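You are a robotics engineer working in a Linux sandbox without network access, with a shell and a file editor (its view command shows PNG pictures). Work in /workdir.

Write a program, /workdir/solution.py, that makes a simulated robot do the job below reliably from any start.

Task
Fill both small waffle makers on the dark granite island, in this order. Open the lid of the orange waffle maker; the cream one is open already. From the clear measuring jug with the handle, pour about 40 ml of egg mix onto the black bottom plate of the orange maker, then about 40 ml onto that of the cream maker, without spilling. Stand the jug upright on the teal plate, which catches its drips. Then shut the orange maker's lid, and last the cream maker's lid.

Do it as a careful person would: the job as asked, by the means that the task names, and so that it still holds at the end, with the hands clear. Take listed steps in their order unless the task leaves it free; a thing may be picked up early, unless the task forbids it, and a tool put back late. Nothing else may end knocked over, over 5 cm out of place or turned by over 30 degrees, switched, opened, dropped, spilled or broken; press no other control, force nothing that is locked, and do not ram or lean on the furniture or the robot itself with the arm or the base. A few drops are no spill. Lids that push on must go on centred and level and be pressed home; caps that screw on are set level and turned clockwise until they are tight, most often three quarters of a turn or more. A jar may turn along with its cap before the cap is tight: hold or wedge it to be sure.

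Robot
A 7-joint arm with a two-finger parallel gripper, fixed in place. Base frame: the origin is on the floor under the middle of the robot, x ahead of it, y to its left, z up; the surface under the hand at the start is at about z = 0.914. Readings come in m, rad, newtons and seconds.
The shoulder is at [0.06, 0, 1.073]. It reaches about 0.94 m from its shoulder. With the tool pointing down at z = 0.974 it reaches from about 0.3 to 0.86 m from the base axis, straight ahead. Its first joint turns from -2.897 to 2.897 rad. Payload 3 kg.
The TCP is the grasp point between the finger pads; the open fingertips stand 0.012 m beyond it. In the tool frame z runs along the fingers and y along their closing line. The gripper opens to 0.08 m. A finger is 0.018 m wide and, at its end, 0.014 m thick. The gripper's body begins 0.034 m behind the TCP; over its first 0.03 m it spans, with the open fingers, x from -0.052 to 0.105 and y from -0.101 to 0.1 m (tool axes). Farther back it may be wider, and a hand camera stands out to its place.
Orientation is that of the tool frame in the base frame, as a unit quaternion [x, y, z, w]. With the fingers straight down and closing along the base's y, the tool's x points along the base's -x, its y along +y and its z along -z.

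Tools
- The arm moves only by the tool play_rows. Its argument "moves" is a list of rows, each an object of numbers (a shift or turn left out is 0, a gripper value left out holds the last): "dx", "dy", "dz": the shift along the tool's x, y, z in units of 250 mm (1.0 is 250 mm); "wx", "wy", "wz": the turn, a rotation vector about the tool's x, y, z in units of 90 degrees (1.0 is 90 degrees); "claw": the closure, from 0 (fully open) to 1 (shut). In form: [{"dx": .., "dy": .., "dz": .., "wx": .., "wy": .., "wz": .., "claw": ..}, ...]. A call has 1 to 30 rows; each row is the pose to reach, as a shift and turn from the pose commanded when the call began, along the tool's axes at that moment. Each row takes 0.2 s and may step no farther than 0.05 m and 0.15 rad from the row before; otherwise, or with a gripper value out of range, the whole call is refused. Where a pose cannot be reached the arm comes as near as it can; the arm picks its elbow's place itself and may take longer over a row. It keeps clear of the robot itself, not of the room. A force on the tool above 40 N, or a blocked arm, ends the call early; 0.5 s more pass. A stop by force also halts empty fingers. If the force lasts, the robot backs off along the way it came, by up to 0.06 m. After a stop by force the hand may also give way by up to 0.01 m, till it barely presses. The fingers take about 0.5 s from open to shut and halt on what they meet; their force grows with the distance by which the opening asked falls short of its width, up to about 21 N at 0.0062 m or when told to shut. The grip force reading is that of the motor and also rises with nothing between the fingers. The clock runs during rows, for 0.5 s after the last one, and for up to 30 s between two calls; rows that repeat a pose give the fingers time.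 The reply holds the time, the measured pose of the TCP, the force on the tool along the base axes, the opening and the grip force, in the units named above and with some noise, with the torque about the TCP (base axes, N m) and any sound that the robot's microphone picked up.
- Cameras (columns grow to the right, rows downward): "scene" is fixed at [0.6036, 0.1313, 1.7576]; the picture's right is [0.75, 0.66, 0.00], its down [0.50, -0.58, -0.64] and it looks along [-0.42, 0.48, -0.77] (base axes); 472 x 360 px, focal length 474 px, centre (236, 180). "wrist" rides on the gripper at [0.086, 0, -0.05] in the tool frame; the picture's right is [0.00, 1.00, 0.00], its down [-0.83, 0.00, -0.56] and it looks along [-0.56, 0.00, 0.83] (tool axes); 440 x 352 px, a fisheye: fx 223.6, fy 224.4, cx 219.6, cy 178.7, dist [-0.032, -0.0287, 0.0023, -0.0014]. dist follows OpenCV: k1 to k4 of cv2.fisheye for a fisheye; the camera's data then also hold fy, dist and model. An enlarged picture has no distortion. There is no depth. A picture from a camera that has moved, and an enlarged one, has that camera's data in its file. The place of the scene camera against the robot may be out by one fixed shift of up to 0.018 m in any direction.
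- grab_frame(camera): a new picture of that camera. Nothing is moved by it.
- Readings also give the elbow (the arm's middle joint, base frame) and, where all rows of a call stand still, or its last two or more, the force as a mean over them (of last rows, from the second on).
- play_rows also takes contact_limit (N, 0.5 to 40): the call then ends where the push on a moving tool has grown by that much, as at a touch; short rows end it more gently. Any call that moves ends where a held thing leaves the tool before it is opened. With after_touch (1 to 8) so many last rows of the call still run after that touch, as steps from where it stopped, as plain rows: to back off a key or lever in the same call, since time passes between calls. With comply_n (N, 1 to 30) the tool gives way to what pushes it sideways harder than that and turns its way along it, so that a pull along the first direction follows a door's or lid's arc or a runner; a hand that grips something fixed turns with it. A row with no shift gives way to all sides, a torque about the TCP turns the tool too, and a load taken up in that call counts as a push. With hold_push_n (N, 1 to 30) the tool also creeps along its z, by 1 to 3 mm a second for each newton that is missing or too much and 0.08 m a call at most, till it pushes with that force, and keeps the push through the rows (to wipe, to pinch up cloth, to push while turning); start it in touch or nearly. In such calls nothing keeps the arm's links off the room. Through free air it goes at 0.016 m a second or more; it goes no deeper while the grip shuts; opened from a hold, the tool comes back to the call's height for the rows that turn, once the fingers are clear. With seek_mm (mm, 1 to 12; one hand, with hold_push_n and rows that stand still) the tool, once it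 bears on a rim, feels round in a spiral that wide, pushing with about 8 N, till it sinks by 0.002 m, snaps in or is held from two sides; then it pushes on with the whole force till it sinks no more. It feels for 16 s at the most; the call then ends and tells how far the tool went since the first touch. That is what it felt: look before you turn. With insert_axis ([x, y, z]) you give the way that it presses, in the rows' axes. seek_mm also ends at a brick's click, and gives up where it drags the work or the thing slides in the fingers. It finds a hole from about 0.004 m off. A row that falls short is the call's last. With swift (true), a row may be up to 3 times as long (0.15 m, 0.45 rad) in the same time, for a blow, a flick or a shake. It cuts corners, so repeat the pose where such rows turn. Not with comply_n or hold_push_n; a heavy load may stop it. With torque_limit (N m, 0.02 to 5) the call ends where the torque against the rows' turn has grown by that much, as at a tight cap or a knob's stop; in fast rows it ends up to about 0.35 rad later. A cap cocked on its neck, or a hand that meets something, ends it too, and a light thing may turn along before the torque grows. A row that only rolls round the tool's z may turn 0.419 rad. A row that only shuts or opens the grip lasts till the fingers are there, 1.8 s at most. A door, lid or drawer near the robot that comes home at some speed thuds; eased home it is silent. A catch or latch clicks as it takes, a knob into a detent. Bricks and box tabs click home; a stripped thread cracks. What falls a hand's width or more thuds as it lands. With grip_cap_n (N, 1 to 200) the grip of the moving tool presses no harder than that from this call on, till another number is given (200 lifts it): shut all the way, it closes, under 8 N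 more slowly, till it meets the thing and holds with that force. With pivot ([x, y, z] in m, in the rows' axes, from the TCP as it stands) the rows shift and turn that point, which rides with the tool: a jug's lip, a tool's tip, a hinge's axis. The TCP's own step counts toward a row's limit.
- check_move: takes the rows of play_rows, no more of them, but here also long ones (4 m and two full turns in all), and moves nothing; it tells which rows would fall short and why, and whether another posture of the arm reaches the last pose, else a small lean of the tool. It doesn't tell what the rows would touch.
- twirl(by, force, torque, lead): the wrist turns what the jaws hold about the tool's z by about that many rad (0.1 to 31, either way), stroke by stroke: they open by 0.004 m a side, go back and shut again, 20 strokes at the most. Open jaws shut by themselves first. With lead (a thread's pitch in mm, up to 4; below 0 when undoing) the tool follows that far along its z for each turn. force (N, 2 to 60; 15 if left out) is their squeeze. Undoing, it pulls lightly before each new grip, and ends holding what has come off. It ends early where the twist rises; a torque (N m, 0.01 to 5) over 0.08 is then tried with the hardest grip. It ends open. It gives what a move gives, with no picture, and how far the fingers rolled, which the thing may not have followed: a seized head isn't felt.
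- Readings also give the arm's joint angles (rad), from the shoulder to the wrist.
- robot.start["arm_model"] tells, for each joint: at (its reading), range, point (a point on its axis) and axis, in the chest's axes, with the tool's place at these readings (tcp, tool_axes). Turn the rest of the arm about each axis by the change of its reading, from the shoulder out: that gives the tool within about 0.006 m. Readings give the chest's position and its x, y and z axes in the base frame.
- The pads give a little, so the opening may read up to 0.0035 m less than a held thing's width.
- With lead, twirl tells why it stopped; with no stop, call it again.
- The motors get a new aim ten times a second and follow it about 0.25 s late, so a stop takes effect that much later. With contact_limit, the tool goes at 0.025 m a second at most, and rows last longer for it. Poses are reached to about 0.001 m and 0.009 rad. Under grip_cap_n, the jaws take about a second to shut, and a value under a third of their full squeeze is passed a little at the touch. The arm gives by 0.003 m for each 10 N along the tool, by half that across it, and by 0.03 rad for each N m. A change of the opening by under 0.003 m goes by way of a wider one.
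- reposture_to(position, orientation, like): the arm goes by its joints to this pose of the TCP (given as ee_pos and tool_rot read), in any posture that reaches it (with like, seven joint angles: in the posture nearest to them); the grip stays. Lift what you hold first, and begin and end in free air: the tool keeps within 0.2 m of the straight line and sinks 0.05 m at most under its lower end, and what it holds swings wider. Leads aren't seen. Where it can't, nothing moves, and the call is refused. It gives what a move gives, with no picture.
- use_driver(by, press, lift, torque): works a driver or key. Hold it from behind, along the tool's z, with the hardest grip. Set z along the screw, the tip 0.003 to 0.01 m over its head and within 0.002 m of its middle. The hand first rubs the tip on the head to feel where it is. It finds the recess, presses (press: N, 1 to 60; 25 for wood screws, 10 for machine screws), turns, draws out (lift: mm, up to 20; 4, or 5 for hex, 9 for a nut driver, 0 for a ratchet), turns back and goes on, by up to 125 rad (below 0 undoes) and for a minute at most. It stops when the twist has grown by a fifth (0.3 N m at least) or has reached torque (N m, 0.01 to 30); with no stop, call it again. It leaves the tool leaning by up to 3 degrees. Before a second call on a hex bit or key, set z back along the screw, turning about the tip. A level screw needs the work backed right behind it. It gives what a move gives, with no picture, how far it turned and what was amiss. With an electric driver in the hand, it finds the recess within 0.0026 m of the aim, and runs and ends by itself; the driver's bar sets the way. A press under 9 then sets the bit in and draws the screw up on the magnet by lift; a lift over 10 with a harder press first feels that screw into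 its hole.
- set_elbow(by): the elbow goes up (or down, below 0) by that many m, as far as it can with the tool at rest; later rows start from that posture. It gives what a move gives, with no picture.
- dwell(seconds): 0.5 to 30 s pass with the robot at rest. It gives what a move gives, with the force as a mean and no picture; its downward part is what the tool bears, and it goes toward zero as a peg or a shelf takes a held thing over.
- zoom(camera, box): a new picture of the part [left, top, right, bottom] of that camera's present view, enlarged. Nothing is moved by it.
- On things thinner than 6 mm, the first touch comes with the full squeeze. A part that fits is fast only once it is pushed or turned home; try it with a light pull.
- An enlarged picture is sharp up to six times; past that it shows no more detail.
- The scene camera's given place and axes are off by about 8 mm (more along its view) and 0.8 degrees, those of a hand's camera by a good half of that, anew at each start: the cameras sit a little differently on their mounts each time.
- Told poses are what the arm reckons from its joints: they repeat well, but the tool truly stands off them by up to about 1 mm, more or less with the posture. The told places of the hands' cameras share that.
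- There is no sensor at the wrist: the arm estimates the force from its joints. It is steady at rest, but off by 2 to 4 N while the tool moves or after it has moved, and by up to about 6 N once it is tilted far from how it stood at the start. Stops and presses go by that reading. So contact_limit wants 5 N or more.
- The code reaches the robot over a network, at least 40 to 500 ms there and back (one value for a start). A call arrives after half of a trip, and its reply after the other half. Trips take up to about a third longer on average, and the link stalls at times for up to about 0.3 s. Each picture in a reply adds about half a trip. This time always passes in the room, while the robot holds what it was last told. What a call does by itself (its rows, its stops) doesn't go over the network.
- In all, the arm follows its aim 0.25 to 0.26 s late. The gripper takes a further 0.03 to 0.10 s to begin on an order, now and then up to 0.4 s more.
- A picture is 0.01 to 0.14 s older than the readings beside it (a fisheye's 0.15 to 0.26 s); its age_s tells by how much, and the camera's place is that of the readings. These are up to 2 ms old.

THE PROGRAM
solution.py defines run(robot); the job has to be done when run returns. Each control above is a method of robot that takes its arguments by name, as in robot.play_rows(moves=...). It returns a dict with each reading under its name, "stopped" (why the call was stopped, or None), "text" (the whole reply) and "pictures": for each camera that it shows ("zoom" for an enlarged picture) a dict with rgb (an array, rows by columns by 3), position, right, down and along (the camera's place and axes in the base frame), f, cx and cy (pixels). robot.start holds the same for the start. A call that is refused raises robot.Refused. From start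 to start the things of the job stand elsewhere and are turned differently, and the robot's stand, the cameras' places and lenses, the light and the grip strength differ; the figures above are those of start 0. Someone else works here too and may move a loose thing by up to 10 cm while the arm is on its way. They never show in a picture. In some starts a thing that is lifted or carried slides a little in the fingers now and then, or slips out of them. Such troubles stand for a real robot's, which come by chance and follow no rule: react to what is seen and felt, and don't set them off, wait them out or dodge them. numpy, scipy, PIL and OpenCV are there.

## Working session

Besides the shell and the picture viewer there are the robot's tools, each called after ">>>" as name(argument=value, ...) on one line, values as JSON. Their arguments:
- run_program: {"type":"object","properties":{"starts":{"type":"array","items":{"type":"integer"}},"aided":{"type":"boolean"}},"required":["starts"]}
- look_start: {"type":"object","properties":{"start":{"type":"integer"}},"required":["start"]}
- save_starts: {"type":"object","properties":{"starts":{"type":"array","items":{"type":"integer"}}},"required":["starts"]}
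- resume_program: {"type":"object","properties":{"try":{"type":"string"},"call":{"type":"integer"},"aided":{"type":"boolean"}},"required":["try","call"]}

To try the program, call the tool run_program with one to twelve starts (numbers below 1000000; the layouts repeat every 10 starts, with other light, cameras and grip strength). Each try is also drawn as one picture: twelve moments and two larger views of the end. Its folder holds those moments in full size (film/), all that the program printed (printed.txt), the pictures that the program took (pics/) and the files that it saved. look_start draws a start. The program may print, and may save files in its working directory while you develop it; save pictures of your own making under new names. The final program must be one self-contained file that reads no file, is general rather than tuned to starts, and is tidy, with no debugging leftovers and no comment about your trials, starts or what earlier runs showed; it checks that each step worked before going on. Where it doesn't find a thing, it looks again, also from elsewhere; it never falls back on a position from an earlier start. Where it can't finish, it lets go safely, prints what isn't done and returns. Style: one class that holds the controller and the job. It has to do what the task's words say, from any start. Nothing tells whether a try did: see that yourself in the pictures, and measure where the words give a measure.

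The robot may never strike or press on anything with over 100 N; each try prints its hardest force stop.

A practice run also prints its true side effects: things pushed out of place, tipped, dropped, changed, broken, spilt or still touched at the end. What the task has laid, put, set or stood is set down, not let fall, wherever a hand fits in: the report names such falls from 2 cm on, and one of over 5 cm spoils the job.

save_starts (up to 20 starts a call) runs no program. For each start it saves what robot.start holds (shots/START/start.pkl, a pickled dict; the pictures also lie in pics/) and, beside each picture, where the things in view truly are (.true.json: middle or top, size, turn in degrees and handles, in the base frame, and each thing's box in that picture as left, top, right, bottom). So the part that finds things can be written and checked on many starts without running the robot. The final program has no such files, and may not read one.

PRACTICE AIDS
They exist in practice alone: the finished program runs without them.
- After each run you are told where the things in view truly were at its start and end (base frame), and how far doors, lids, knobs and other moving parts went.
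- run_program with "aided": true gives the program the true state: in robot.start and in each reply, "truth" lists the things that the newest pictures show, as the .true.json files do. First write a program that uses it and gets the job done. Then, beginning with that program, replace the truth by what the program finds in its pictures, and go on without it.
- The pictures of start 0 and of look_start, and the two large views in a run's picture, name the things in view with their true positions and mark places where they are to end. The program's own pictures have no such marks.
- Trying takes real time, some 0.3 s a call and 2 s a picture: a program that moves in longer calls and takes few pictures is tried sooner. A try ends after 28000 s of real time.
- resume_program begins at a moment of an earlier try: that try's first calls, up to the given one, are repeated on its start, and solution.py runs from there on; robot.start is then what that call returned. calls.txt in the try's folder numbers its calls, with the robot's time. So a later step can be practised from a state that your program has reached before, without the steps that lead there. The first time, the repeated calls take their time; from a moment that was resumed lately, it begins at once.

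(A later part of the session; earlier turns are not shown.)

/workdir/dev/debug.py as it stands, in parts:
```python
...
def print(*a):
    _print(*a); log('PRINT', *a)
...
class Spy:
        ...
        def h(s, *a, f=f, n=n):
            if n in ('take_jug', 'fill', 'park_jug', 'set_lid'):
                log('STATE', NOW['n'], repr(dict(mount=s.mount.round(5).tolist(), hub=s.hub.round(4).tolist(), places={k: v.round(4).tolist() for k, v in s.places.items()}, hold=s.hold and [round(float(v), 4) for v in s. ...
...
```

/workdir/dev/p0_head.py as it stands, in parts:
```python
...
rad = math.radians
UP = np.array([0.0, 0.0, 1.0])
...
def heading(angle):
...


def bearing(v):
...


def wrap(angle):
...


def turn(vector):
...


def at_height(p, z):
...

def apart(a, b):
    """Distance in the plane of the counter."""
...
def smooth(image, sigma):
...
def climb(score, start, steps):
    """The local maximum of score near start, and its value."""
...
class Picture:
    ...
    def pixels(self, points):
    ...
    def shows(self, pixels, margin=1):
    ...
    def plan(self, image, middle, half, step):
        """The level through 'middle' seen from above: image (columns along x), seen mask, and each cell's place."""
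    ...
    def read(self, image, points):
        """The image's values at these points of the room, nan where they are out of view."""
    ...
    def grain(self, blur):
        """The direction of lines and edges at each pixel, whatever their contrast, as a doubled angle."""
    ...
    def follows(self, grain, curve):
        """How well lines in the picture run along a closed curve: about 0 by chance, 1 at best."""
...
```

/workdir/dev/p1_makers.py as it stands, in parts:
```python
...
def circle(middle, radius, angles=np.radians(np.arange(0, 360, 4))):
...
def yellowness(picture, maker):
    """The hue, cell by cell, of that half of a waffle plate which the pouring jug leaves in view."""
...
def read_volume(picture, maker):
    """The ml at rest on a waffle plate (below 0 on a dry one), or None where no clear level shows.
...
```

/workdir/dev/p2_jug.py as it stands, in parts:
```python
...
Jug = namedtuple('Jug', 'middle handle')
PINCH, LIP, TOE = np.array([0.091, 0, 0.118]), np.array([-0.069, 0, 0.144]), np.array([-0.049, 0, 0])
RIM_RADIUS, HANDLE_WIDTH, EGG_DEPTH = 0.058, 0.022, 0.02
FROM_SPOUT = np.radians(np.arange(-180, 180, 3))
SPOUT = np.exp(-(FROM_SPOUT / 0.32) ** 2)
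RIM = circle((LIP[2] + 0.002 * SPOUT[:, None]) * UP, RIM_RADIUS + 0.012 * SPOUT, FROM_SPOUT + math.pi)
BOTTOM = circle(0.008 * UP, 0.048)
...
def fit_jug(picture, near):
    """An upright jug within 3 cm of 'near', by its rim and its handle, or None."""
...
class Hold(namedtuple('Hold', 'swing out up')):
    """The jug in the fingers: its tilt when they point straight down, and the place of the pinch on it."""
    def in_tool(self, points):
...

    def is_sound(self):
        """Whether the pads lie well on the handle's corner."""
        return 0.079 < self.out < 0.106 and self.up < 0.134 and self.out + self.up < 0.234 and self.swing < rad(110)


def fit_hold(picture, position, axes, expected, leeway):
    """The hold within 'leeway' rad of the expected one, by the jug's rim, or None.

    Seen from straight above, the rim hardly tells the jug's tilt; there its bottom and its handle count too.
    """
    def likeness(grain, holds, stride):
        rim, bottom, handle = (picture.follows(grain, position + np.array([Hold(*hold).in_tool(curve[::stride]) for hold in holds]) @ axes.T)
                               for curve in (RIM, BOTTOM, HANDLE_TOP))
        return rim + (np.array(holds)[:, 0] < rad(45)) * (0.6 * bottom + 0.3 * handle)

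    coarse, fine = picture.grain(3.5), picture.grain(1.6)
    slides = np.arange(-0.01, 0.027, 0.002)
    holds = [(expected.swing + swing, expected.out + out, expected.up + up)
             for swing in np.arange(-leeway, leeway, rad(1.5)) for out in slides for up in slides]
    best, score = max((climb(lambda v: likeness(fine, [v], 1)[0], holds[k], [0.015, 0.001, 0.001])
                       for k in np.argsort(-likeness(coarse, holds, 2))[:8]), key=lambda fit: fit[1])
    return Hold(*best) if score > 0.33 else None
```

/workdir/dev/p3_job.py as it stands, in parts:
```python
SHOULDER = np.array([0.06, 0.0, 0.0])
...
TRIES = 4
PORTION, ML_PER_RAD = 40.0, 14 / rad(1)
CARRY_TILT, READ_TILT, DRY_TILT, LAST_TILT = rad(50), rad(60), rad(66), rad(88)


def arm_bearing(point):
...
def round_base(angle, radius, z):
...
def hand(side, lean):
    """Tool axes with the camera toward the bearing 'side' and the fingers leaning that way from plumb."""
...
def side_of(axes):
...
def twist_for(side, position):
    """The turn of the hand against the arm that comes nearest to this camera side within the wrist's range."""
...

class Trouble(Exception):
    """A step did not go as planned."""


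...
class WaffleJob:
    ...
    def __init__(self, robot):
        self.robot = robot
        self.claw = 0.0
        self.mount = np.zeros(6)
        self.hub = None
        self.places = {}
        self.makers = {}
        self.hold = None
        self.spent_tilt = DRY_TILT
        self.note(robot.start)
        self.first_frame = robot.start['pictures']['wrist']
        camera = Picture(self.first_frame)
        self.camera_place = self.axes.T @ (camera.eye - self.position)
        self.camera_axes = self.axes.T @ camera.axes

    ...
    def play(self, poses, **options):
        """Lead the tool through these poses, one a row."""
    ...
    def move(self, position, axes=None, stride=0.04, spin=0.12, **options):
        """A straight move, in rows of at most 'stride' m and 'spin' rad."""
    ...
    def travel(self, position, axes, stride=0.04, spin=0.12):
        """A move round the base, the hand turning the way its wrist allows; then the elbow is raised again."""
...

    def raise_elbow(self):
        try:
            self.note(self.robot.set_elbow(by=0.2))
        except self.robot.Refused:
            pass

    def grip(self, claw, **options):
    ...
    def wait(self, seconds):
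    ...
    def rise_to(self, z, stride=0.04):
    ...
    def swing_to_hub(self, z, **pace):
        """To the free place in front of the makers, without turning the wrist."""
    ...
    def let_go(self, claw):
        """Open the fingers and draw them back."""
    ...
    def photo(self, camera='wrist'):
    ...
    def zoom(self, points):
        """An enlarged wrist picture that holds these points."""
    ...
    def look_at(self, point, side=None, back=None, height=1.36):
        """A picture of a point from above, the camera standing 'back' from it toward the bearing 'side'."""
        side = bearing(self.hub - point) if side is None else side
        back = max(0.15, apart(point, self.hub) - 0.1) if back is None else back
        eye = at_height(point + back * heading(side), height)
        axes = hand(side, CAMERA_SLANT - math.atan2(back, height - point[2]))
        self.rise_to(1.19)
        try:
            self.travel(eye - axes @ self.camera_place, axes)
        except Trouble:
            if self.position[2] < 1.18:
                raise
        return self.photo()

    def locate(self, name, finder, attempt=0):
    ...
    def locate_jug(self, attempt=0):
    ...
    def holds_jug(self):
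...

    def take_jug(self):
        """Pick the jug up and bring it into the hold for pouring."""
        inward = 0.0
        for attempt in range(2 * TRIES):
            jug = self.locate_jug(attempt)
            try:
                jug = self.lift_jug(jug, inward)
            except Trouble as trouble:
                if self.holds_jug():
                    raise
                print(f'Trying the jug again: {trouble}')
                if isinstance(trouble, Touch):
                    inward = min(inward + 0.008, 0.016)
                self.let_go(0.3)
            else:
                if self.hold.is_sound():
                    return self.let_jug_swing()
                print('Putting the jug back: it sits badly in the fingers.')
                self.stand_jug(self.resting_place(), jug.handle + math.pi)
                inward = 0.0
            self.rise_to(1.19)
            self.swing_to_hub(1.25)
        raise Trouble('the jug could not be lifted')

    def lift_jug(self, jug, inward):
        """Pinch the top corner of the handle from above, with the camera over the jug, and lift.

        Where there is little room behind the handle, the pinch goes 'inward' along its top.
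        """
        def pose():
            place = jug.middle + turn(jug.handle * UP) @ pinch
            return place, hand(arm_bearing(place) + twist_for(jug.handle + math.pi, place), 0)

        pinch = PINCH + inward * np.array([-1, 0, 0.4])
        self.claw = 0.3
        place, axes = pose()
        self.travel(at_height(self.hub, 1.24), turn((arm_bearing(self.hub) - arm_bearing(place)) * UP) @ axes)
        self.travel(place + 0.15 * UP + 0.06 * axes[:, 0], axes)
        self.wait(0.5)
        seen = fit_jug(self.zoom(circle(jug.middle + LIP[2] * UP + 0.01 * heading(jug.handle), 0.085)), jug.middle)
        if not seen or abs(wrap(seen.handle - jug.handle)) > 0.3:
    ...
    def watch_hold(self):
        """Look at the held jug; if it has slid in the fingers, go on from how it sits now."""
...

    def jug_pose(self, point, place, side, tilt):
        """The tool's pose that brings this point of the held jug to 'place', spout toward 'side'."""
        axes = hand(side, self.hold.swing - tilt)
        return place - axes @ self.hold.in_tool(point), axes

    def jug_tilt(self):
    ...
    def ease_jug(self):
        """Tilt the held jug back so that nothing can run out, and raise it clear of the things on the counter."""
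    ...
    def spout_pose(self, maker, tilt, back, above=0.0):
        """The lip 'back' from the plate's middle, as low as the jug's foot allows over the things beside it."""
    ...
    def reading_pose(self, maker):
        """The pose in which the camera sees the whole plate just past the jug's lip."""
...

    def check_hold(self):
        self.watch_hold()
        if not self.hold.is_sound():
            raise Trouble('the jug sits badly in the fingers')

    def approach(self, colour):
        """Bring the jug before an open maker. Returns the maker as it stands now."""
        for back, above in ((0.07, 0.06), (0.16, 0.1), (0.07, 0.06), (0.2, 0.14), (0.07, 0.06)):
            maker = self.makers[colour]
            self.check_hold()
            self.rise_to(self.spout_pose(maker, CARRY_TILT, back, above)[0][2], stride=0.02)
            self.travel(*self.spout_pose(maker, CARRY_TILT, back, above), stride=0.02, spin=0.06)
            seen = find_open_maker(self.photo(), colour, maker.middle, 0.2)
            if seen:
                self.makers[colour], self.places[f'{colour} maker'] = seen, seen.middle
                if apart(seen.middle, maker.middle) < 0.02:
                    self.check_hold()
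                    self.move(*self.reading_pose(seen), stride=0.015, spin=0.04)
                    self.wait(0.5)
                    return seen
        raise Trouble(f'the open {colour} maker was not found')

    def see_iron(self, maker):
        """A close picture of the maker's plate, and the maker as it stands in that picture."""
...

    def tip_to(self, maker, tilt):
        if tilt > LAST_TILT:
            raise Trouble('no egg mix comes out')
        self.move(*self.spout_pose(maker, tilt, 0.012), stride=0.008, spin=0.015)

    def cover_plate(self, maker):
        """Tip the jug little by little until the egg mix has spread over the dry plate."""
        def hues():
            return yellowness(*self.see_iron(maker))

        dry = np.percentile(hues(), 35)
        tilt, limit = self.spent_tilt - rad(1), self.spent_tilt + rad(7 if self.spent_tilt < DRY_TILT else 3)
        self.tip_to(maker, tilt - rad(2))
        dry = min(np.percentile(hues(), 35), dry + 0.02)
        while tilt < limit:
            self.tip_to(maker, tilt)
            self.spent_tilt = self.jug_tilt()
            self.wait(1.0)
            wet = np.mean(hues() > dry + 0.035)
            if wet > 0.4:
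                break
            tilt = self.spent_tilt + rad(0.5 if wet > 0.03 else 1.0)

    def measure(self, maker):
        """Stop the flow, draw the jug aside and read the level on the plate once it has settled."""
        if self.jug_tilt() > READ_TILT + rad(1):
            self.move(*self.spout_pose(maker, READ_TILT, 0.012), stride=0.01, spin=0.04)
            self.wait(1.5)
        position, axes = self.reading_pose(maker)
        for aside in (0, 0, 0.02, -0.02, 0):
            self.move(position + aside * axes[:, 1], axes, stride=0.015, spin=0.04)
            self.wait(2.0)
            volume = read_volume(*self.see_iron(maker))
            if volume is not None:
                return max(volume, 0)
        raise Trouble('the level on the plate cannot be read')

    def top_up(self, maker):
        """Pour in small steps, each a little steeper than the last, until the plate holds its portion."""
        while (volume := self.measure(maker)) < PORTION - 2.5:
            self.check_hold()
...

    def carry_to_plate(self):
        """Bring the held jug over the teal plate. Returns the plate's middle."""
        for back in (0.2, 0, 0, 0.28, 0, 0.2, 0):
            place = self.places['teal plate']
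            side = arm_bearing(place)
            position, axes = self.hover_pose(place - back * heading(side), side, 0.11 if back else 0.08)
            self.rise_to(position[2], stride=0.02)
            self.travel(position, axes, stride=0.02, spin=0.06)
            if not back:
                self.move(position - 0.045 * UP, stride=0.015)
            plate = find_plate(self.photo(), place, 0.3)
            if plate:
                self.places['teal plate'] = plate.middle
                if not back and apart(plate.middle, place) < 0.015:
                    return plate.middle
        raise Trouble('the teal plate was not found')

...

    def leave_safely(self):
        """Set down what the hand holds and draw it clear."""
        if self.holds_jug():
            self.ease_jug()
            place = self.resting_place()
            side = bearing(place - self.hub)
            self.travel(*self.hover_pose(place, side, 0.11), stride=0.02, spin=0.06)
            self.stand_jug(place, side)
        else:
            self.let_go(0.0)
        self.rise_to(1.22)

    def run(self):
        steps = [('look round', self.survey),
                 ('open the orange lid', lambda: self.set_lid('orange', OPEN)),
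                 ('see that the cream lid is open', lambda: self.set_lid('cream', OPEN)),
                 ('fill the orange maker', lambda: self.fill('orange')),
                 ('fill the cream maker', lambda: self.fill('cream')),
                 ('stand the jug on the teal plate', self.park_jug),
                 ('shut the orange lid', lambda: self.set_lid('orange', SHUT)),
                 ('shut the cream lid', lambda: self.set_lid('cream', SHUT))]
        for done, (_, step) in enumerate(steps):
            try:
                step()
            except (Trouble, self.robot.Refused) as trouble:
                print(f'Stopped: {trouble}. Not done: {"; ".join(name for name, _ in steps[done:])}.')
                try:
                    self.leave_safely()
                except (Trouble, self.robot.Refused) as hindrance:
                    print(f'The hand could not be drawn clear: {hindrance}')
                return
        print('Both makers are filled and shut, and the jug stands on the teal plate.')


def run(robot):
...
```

```bash
cd /workdir; mkdir -p tmp/dev_027; cp dev/p[0-3]*.py dev/debug.py tmp/dev_027/; python3 - <<'E'
p='dev/p2_jug.py'; s=open(p).read()
s=s.replace("""RIM_RADIUS, HANDLE_WIDTH, EGG_DEPTH = 0.058, 0.022, 0.02""","""RIM_RADIUS, HANDLE_WIDTH, EGG_DEPTH = 0.0587, 0.022, 0.02""")
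s=s.replace("np.array([-0.069, 0, 0.144])","np.array([-0.069, 0, 0.1447])")
s=s.replace("""SPOUT = np.exp(-(FROM_SPOUT / 0.32) ** 2)
RIM = circle((LIP[2] + 0.002 * SPOUT[:, None]) * UP, RIM_RADIUS + 0.012 * SPOUT, FROM_SPOUT + math.pi)""","""SPOUT = np.exp(-(FROM_SPOUT / 0.33) ** 2)
RIM = circle((LIP[2] + 0.0013 * SPOUT[:, None]) * UP, RIM_RADIUS + 0.0103 * SPOUT, FROM_SPOUT + math.pi)""")
a=s.index("    def is_sound(self)")
s=s[:a]+'''    def is_sound(self):
        """Whether the pads lie well on the handle's corner."""
        return self.out < 0.101 and self.up < 0.136 and self.out + self.up < 0.229

    def can_pour(self):
        return self.is_sound() and rad(63) < self.swing < rad(100)


def fit_hold(picture, position, axes, expected, leeway):
    """The hold within 'leeway' rad of the expected one, by the jug's rim, or None.

    Seen from straight above, the rim is close and half out of view. There the jug's bottom counts too,
    and the pinch is taken not to have moved inward.
    """
    def placed(curve, swing, pinch):
        return position + Hold(swing, 0, 0).in_tool(curve[::2] - pinch[..., None, :]) @ axes.T

    def likeness(grain, swing, pinch):
        score = picture.follows(grain, placed(RIM, swing, pinch))
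        if above:
            score += 0.5 * picture.follows(fine, placed(BOTTOM, swing, pinch))
            score -= 20 * np.maximum(expected.out - 0.002 - pinch[..., 0], 0)
        return score

    above = expected.swing < rad(40)
    fine = picture.grain(1.6)
    first, second = (picture.grain(3.5), picture.grain(2.4)) if above else (picture.grain(2.5), fine)
    pinches = np.mgrid[0.072:0.112:0.00125, 0:1, 0.11:0.146:0.00125].reshape(3, -1).T
    starts = []
    for swing in expected.swing + np.arange(-leeway, leeway, rad(1.5)):
        scores = likeness(first, swing, pinches)
        starts.append((scores.max(), [swing, *pinches[scores.argmax()]]))
    best, score = max((climb(lambda v: likeness(second, v[0], v[1:]), start, [0.015, 0.001, 0.0005, 0.001])
                       for _, start in sorted(starts, reverse=True)[:6]), key=lambda fit: fit[1])
    in_view = picture.shows(picture.pixels(placed(RIM, best[0], best[1:]))).mean()
    return Hold(best[0], best[1], best[3]) if score > 0.35 * max(in_view, 0.5) else None


def bare_share(picture, place):
    """How much of the counter round a place shows nothing but the dark granite."""
    image, seen, _ = picture.plan(smooth(picture.rgb, 2), place, 0.065, 0.005)
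    return np.mean(seen & (image.max(axis=2) < 105) & (np.ptp(image, axis=2) < 30))
'''
open(p,'w').write(s)

p='dev/p3_job.py'; s=open(p).read()
s=s.replace("""PORTION, ML_PER_RAD = 40.0, 14 / rad(1)
CARRY_TILT, READ_TILT, DRY_TILT, LAST_TILT = rad(50), rad(60), rad(66), rad(88)
""","""PORTION, ENOUGH, COVERING = 40.0, 35.5, 17.0
CARRY_TILT, READ_TILT, DRY_TILT, WET_TILT, LAST_TILT = np.radians([50, 60, 66.5, 72, 88])
TILT_DOUBT = rad(1)
""")
s=s.replace('''class Trouble(Exception):''','''def tilt_for(volume, onset):
    """How much further the jug has to tip to give so many ml, if it begins to pour at the tilt 'onset'."""
    return rad(volume / np.interp(onset, np.radians([69, 73]), [12.7, 10.5]))


class Trouble(Exception):''')
s=s.replace("""        self.spent_tilt = DRY_TILT
""","""        self.rest = None
        self.onset = DRY_TILT
        self.dry_hue = None
        self.volume = 0.0
""")
s=s.replace('''    def raise_elbow(self):''','''    def travel_toward(self, position, axes):
        """Travel to a pose for looking, or as near to it as the arm reaches."""
        try:
            self.travel(position, axes)
        except Trouble:
            if self.position[2] < 1.15:
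                raise

    def raise_elbow(self):''')
s=s.replace('''        try:
            self.travel(eye - axes @ self.camera_place, axes)
        except Trouble:
            if self.position[2] < 1.18:
                raise
''','''        self.travel_toward(eye - axes @ self.camera_place, axes)
''')
a=s.index("    def take_jug(self)"); b=s.index("    def jug_pose(self")
s=s[:a]+'''    def take_jug(self):
        """Pick the jug up and bring it into the hold for pouring."""
        inward = 0.0
        for attempt in range(2 * TRIES):
            jug = self.locate_jug(attempt)
            self.rest = self.rest or self.find_rest(jug)
            try:
                self.lift_jug(jug, inward)
                if self.hold.is_sound():
                    self.let_jug_swing()
                if self.hold.can_pour():
                    return
                raise Trouble('it sits badly in the fingers')
            except Trouble as trouble:
                print(f'Trying the jug again: {trouble}')
                inward = min(inward + 0.008, 0.016) if isinstance(trouble, Touch) else 0.0
                self.empty_hand()
            self.rise_to(1.19)
            self.swing_to_hub(1.25)
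        raise Trouble('the jug could not be lifted')

    def find_rest(self, jug):
        """A bare place beside the jug to stand it for a new grip, its handle toward where it stands now."""
        picture, open_side = self.photo(), bearing(self.hub - jug.middle)
        rests = [(jug.middle + 0.12 * heading(open_side + aside), open_side + aside) for aside in (0, -0.25, 0.25, -0.5, 0.5)]
        return max(rests, key=lambda rest: bare_share(picture, rest[0]) - 0.1 * abs(rest[1] - open_side))

    def lift_jug(self, jug, inward):
        """Pinch the top corner of the handle from above, with the camera over the jug, and lift.

        Where there is little room behind the handle, the pinch goes 'inward' along its top.
        """
        def pose():
            place = jug.middle + turn(jug.handle * UP) @ pinch
            return place, hand(arm_bearing(place) + twist_for(jug.handle + math.pi, place), 0)

        pinch = PINCH + inward * np.array([-1, 0, 0.4])
        self.claw = 0.3
        place, axes = pose()
        self.travel(at_height(self.hub, 1.24), turn((arm_bearing(self.hub) - arm_bearing(place)) * UP) @ axes)
        self.travel_toward(place + 0.15 * UP + 0.06 * axes[:, 0], axes)
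        self.wait(0.5)
        seen = fit_jug(self.zoom(circle(jug.middle + LIP[2] * UP + 0.01 * heading(jug.handle), 0.085)), jug.middle)
        if not seen or abs(wrap(seen.handle - jug.handle)) > 0.3:
            raise Trouble('it is no longer where it was')
        jug = seen
        place, axes = pose()
        self.move(place + 0.05 * UP, axes, contact_limit=12)
        self.move(place, axes, stride=0.01, contact_limit=12)
        self.grip(1.0, grip_cap_n=200)
        self.hold = Hold(rad(14), pinch[0], pinch[2])
        self.onset -= TILT_DOUBT
        if not self.holds_jug():
            raise Trouble('the fingers missed the handle')
        self.move(round_base(arm_bearing(place), min(apart(place, SHOULDER), 0.66), place[2] + 0.15), stride=0.008)
        self.hold = self.see_hold(self.hold, rad(22))

    def let_jug_swing(self):
        """Lean the hand back while the jug hangs in an eased grip, until the camera looks over its spout."""
        side, lean, squeeze = arm_bearing(self.hub) - 1.3, rad(50), 16
        self.swing_to_hub(1.19, stride=0.025, spin=0.08)
        self.travel(self.position, hand(side, 0), spin=0.1)
        self.grip(1.0, grip_cap_n=squeeze)
        self.move(self.position, hand(side, lean), spin=0.06)
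        for _ in range(2 * TRIES):
            self.hold = self.see_hold(self.hold._replace(swing=rad(58)), rad(45))
            if self.hold.swing > rad(75) or squeeze < 7:
                break
            if self.hold.swing - lean > rad(10):
                lean += 0.7 * (rad(83) - self.hold.swing)
                self.move(self.position, hand(side, lean), spin=0.06)
            else:
                squeeze *= 0.75
                self.grip(1.0, grip_cap_n=squeeze)
        self.grip(1.0, grip_cap_n=200)
        self.hold = self.see_hold(self.hold, rad(12))

    def see_hold(self, expected, leeway):
        """How the jug sits in the fingers now."""
        for nudge in (0.01, -0.01, 0):
            if expected.swing - leeway < rad(50):
                picture = self.photo()
            else:
                self.wait(0.5)
                rims = [expected._replace(swing=expected.swing + change).in_tool(RIM * [1.15, 1.15, 1])
                        for change in (-leeway, leeway)]
                picture = self.zoom(self.position + np.concatenate(rims) @ self.axes.T)
            if not self.holds_jug():
                raise Trouble('the jug left the fingers')
            hold = fit_hold(picture, self.position, self.axes, expected, leeway)
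            if hold:
                return hold
            self.move(self.position + abs(nudge) * UP + nudge * self.axes[:, 1], stride=0.01)
            leeway = max(leeway, rad(30))
        raise Trouble('the jug cannot be seen in the hand')

    def jug_has_slid(self):
        """Look at the held jug; if it has slid in the fingers, go on from how it sits now."""
        hold = self.see_hold(self.hold, rad(12))
        sights = [h.in_tool(RIM) - self.camera_place for h in (hold, self.hold)]
        sights = [sight / np.linalg.norm(sight, axis=1, keepdims=True) for sight in sights]
        if np.linalg.norm(sights[0] - sights[1], axis=1).mean() < 0.012:
            return False
        print('The jug has slid in the fingers.')
        self.hold = hold
        self.onset -= TILT_DOUBT
        return True

'''+s[b:]
s=s.replace('''        self.watch_hold()
        if not self.hold.is_sound():
''','''        if self.jug_has_slid() and not self.hold.can_pour() or not self.hold.can_pour():
''')
a=s.index("    def check_hold(self)"); b=s.index("    def approach(self")
s=s[:a]+'''    def insist_on_hold(self):
        if not self.hold.can_pour():
            raise Trouble('the jug sits badly in the fingers')

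    def check_hold(self):
        self.jug_has_slid()
        self.insist_on_hold()

'''+s[b:]
a=s.index("    def tip_to(self"); b=s.index("    def carry_to_plate(self")
s=s[:a]+'''    def tip_to(self, maker, tilt):
        """Tip the jug over the plate; coming from afar, make sure first that the plate is under the lip."""
        if tilt > LAST_TILT:
            raise Trouble('no egg mix comes out')
        if self.jug_tilt() < tilt - rad(5):
            self.move(*self.spout_pose(maker, tilt - rad(3), 0.012), stride=0.01, spin=0.02)
            self.see_iron(maker)
        self.move(*self.spout_pose(maker, tilt, 0.012), stride=0.01, spin=0.015)

    def cover_plate(self, maker):
        """Tip the jug little by little until the egg mix has spread over the dry plate."""
        def hues():
            return yellowness(*self.see_iron(maker))

        if self.dry_hue is None:
            from_afar = np.percentile(hues(), 35)
            self.move(*self.spout_pose(maker, self.onset - rad(2), 0.012), stride=0.01, spin=0.02)
            self.dry_hue = min(np.percentile(hues(), 35), from_afar + 0.02)
        step, limit = 0, max(self.onset + rad(3), WET_TILT)
        while self.onset < limit:
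            self.tip_to(maker, self.onset + step)
            reached = self.jug_tilt()
            if not self.jug_has_slid():
                self.onset = reached
            wet = np.mean(hues() > self.dry_hue + 0.035)
            if wet > 0.4:
                self.volume = COVERING
                break
            self.insist_on_hold()
            step = rad(0.5 if wet > 0.03 else 1.0)
        else:
            self.measure(maker)
        self.onset -= tilt_for(self.volume, self.onset - rad(1.5))

    def measure(self, maker):
        """Stop the flow, draw the jug aside and read the level on the plate once it has settled."""
        if self.jug_tilt() > READ_TILT + rad(1):
            self.move(*self.spout_pose(maker, READ_TILT, 0.012), stride=0.01, spin=0.04)
            self.wait(1.5)
        position, axes = self.reading_pose(maker)
        for aside in (0, 0, 0.02, -0.02):
            self.move(position + aside * axes[:, 1], axes, stride=0.015, spin=0.04)
            self.wait(2.0)
            volume = read_volume(*self.see_iron(maker))
            if volume is not None:
                self.volume = max(volume, 10)
                return
        print('The level on the plate cannot be read; going by the tilt of the jug.')
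        self.volume = max(self.volume, 20) + 10

    def top_up(self, maker):
        """Tip the jug as far as the portion asks, and further while the plate shows less."""
        aim = PORTION
        while self.volume < ENOUGH:
            self.insist_on_hold()
            self.tip_to(maker, self.onset + tilt_for(aim, self.onset))
            self.wait(3.0)
            before, reached, slid = self.volume, self.jug_tilt(), self.jug_has_slid()
            self.measure(maker)
            if not slid:
                self.onset = reached - tilt_for(self.volume, self.onset)
            if self.volume < ENOUGH:
                aim = PORTION if self.volume > before + 2 else PORTION + 4
                self.check_hold()
        self.onset += tilt_for(self.volume, self.onset)

    def fill(self, colour):
        """Pour one portion onto the plate of an open maker.

        'onset' is the tilt at which the jug, as far as is known, begins to pour onto this plate.
        """
        self.dry_hue, self.volume = None, 0.0
        for _ in range(TRIES):
            try:
                if not self.holds_jug():
                    self.take_jug()
                maker = self.approach(colour)
                if self.volume:
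                    self.measure(maker)
                else:
                    self.cover_plate(maker)
                self.top_up(maker)
                print(f'The {colour} maker holds about {self.volume:.0f} ml.')
                return
            except Trouble as trouble:
                print(f'Going on afresh with the {colour} maker: {trouble}')
                if self.holds_jug() and self.hold.can_pour():
                    self.ease_jug()
                else:
                    self.empty_hand()
        raise Trouble(f'the {colour} maker could not be filled')

    # Setting the jug down

    def hover_pose(self, place, side, height):
        """The pose that holds the jug's toe at this height over where it is to stand."""
        tilt = min(self.hold.swing, np.clip(self.hold.swing - rad(43), rad(20), rad(35)))
        return self.jug_pose(TOE, place - TOE[0] * heading(side) + height * UP, side, tilt)

    def carry_over(self, place, side, height):
        position, axes = self.hover_pose(place, side, height)
        self.rise_to(position[2], stride=0.02)
        self.travel(position, axes, stride=0.025, spin=0.08)

    def stand_jug(self, place, side):
        """Set the jug on its toe, roll it upright as the handle turns in the fingers, and let go."""
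        self.move(*self.hover_pose(place, side, 0.025), stride=0.015, spin=0.05)
        self.jug_has_slid()
        self.move(*self.hover_pose(place, side, 0), stride=0.003)
        toe, tilt = place - TOE[0] * heading(side), self.jug_tilt()
        lean = self.hold.swing - tilt
        self.play([(self.jug_pose(TOE, toe, side, tilt * left)[0], hand(side, min(lean, rad(22) + left * (lean - rad(22)))))
                   for left in np.linspace(1, 0, 21)[1:]])
        self.places['jug'] = place
        self.let_go(0.2)

    def empty_hand(self):
        """Stand the jug at its resting place if it is held, and draw the open fingers back."""
        if self.holds_jug():
            self.ease_jug()
            self.carry_over(*self.rest, 0.09)
            self.stand_jug(*self.rest)
        else:
            self.let_go(min(self.claw, 0.3))

'''+s[b:]
s=s.replace('''            position, axes = self.hover_pose(place - back * heading(side), side, 0.11 if back else 0.08)
            self.rise_to(position[2], stride=0.02)
            self.travel(position, axes, stride=0.02, spin=0.06)
            if not back:
                self.move(position - 0.045 * UP, stride=0.015)
''','''            self.carry_over(place - back * heading(side), side, 0.11 if back else 0.08)
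            if not back:
                self.move(*self.hover_pose(place, side, 0.035), stride=0.015)
''')
a=s.index("    def leave_safely(self"); b=s.index("    def run(self")
s=s[:a]+s[b:]
s=s.replace("""                    self.leave_safely()
""","""                    self.empty_hand()
                    self.rise_to(1.22)
""")
s=s.replace('''            self.check_hold()
            self.rise_to(self.spout_pose(maker, CARRY_TILT, back, above)[0][2], stride=0.02)
            self.travel(*self.spout_pose(maker, CARRY_TILT, back, above), stride=0.02, spin=0.06)
''','''            self.insist_on_hold()
            position, axes = self.spout_pose(maker, CARRY_TILT, back, above)
            self.move(at_height(self.position, max(self.position[2], position[2])),
                      hand(side_of(self.axes), self.hold.swing - CARRY_TILT), stride=0.02, spin=0.06)
            self.travel(position, axes, stride=0.025, spin=0.08)
''')
open(p,'w').write(s)
E
sed -n '/def approach/,/def see_iron/p;/def ease_jug/,/# Pouring/p' dev/p3_job.py
```

```text
    def ease_jug(self):
        """Tilt the held jug back so that nothing can run out, and raise it clear of the things on the counter."""
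        lean = self.hold.swing - min(self.jug_tilt(), CARRY_TILT)
        self.move(at_height(self.position, max(self.position[2], 1.19)), hand(side_of(self.axes), lean), stride=0.015, spin=0.04)

    # Pouring
    def approach(self, colour):
        """Bring the jug before an open maker. Returns the maker as it stands now."""
        for back, above in ((0.07, 0.06), (0.16, 0.1), (0.07, 0.06), (0.2, 0.14), (0.07, 0.06)):
            maker = self.makers[colour]
            self.insist_on_hold()
            position, axes = self.spout_pose(maker, CARRY_TILT, back, above)
            self.move(at_height(self.position, max(self.position[2], position[2])),
                      hand(side_of(self.axes), self.hold.swing - CARRY_TILT), stride=0.02, spin=0.06)
            self.travel(position, axes, stride=0.025, spin=0.08)
            seen = find_open_maker(self.photo(), colour, maker.middle, 0.2)
            if seen:
                self.makers[colour], self.places[f'{colour} maker'] = seen, seen.middle
                if apart(seen.middle, maker.middle) < 0.02:
                    self.check_hold()
                    self.move(*self.reading_pose(seen), stride=0.015, spin=0.04)
                    self.wait(0.5)
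                    return seen
        raise Trouble(f'the open {colour} maker was not found')

    def see_iron(self, maker):
```

```bash
cd /workdir && ls dev tmp | head -100 && wc -l dev/*.py && cat dev/build.sh && cat dev/debug.py
```

```text
dev:
base.py
build.sh
data.py
debug.py
e1.py
e10.py
e11.py
e12.py
e2.py
e3.py
e4.py
e5.py
e6.py
e7.py
e8.py
e9.py
p0_head.py
p1_makers.py
p2_jug.py
p3_job.py
vis.py
x_cal.py

tmp:
a.png
b.png
dev_026
dev_027
f.py
f1.py
f2.py
f3.py
f4.py
f5.py
f6.py
fing.pkl
h5.py
h6.py
h7.py
h8.py
h9.py
hold2.py
hold3.py
hold4.py
hset.pkl
hset.py
jug1.py
jug2.py
jug3.py
lev.py
lev2.py
lev3.py
lev4.py
lev5.py
lev6.py
lev7.py
lev8.py
lg.sh
m_scene.png
m_wrist.png
mont.py
mounts.pkl
mounts27.pkl
names.py
pl1.py
pl2.py
r1.py
r2.py
r3.py
r4.py
sol_025.py
t1.py
t_cal.py
t_col.py
t_find.py
t_hold.py
t_lev.py
t_lev2.py
t_lid.py
t_rim.py
t_wet.py
tile.py
v1.py
vol.py
  121 dev/base.py
   57 dev/data.py
   89 dev/debug.py
   19 dev/e1.py
   99 dev/e10.py
   26 dev/e11.py
   22 dev/e12.py
   27 dev/e2.py
   27 dev/e3.py
   42 dev/e4.py
   25 dev/e5.py
   25 dev/e6.py
    7 dev/e7.py
   32 dev/e8.py
   17 dev/e9.py
  244 dev/p0_head.py
  172 dev/p1_makers.py
  109 dev/p2_jug.py
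  650 dev/p3_job.py
   43 dev/vis.py
   14 dev/x_cal.py
 1867 total
#!/bin/sh
# build.sh [extra files]: no arguments = final program
cd /workdir; cat dev/p[0-9]*.py "$@" > solution.py; python3 -m py_compile solution.py && rm -rf __pycache__


# ---- development wrapper ----
import traceback, pickle, time as _time
np.set_printoptions(precision=4, suppress=True, linewidth=170)
_log = open('log.txt', 'w')
_print = print
def log(*a):
    _log.write(' '.join(str(x) for x in a) + '\n'); _log.flush()
def print(*a):
    _print(*a); log('PRINT', *a)
TRUTH = {}; NOW = dict(t=0, n=0)
class Spy:
    def __init__(s, robot):
        s.r = robot; s.start = robot.start; s.Refused = robot.Refused
        for t in robot.start.get('truth', []): TRUTH[t['name']] = t
    def __getattr__(s, name):
        def call(**k):
            NOW['n'] += 1
            r = getattr(s.r, name)(**k); NOW['t'] = r.get('time', NOW['t']); NOW['q'] = r.get('joint angles', NOW.get('q')); NOW['f'] = r.get('ft_force', NOW.get('f')); NOW['g'] = r.get('grip_force', NOW.get('g'))
            for t in r.get('truth', []): TRUTH[t['name']] = t
            if r.get('stopped'): log('   STOP', name, r['stopped'])
            if 'short by' in r.get('text', ''): log('   SHORT', [l for l in r['text'].split('\n') if 'short by' in l], NOW['q'])
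            return r
        return call
def fmt(x):
    if isinstance(x, Maker): return f'Maker({x.middle[0]:.4f},{x.middle[1]:.4f},{math.degrees(x.front):.1f},lid {math.degrees(x.lid):.0f})'
    if isinstance(x, Jug): return f'Jug({x.middle[0]:.4f},{x.middle[1]:.4f},{math.degrees(x.handle):.1f})'
    if isinstance(x, Plate): return f'Plate({x.middle[0]:.4f},{x.middle[1]:.4f})'
    if isinstance(x, Hold): return f'Hold({math.degrees(x.swing):.1f},{x.out:.4f},{x.up:.4f})'
    if isinstance(x, (float, np.floating)): return f'{x:.3f}'
    if isinstance(x, (tuple, list)): return '(' + ' '.join(fmt(v) for v in x) + ')'
    if isinstance(x, (Picture, WaffleJob)) or callable(x): return '.'
    return str(x)
def traced(f, name, extra=None, before=False):
    def g(*a, **k):
        if before: log(f'[{NOW["n"]} {NOW["t"]:.0f}s] > {name}', fmt(a))
        try: r = f(*a, **k)
        except Trouble as e:
            log(f'[{NOW["n"]}] {name} TROUBLE', e); raise
        if not before: log(f'[{NOW["n"]} {NOW["t"]:.0f}s] {name}', fmt(r), extra(a, r) if extra else '')
        return r
    return g
def true_hold(job):
    j = TRUTH.get('measuring jug')
    if not j: return ''
    t = math.atan2(job.axes[2, 0], -job.axes[2, 2]) + rad(j['tilt'])
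    er = np.array([-math.cos(t), 0, -math.sin(t)]); ez = np.array([math.sin(t), 0, -math.cos(t)])
    foot = job.axes.T @ (np.array(j['centre']) - job.position) - 0.0145 * er - 0.0725 * ez
    return 'true ' + fmt(Hold(t, -foot @ er, -foot @ ez))
def install():
    G = globals()
    for n in ('calibrate_mount', 'read_volume', 'fit_jug', 'find_plate'): G[n] = traced(G[n], n)
    fl = fit_lid
    def fl2(p, c, m):
        r = fl(p, c, m)
        if p.eye[2] < 1.27: log('   fit_lid', c, fmt(r), 'shift', fmt(1e3 * apart(r[0].middle, m.middle)))
        return r
    G['fit_lid'] = fl2
    for n in ('locate',): setattr(WaffleJob, n, traced(getattr(WaffleJob, n), n, lambda a, r: a[1]))
    for n in ('approach',): setattr(WaffleJob, n, traced(getattr(WaffleJob, n), n))
    WaffleJob.see_hold = traced(WaffleJob.see_hold, 'hold', lambda a, r: true_hold(a[0]))
    gr = WaffleJob.grip
    def grip(s, c, **k):
        gr(s, c, **k)
        if c == 1: log(f'   grip [{NOW["n"]}]', k, 'gap', round(s.gap, 4), 'force', NOW.get('g'))
    WaffleJob.grip = grip
    tt = WaffleJob.tip_to
    def tip(s, m, t):
        tt(s, m, t); log(f'   tip [{NOW["n"]} {NOW["t"]:.1f}s] {math.degrees(t):.2f} -> {math.degrees(s.jug_tilt()):.2f}')
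    WaffleJob.tip_to = tip
    yl = yellowness
    def yel(*a):
        y = yl(*a); log('      y', np.percentile(y, [5, 35, 50, 70, 95]).round(3)); return y
    G['yellowness'] = yel
    for n in ('survey', 'set_lid', 'swing_lid', 'take_jug', 'lift_jug', 'let_jug_swing', 'fill', 'top_up', 'park_jug', 'stand_jug', 'leave_safely'):
        f = getattr(WaffleJob, n)
        def h(s, *a, f=f, n=n):
            if n in ('take_jug', 'fill', 'park_jug', 'set_lid'):
                log('STATE', NOW['n'], repr(dict(mount=s.mount.round(5).tolist(), hub=s.hub.round(4).tolist(), places={k: v.round(4).tolist() for k, v in s.places.items()}, hold=s.hold and [round(float(v), 4) for v in s.hold], spent=round(float(s.spent_tilt), 4), makers={k: [m.middle.round(4).tolist(), round(float(m.front), 4), round(m.lid, 4)] for k, m in s.makers.items()})))
            return f(s, *a)
        setattr(WaffleJob, n, traced(h, n, before=True))
_run = run
def run(robot):
    install(); t0 = _time.process_time()
    try: (globals().get('experiment') or _run)(Spy(robot))
    except Exception:
        log(traceback.format_exc(limit=-3)); _print('EXC', traceback.format_exc().split('\n')[-2])
    log('END', NOW['n'], 'calls', NOW['t'], 's; cpu', round(_time.process_time() - t0))
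```

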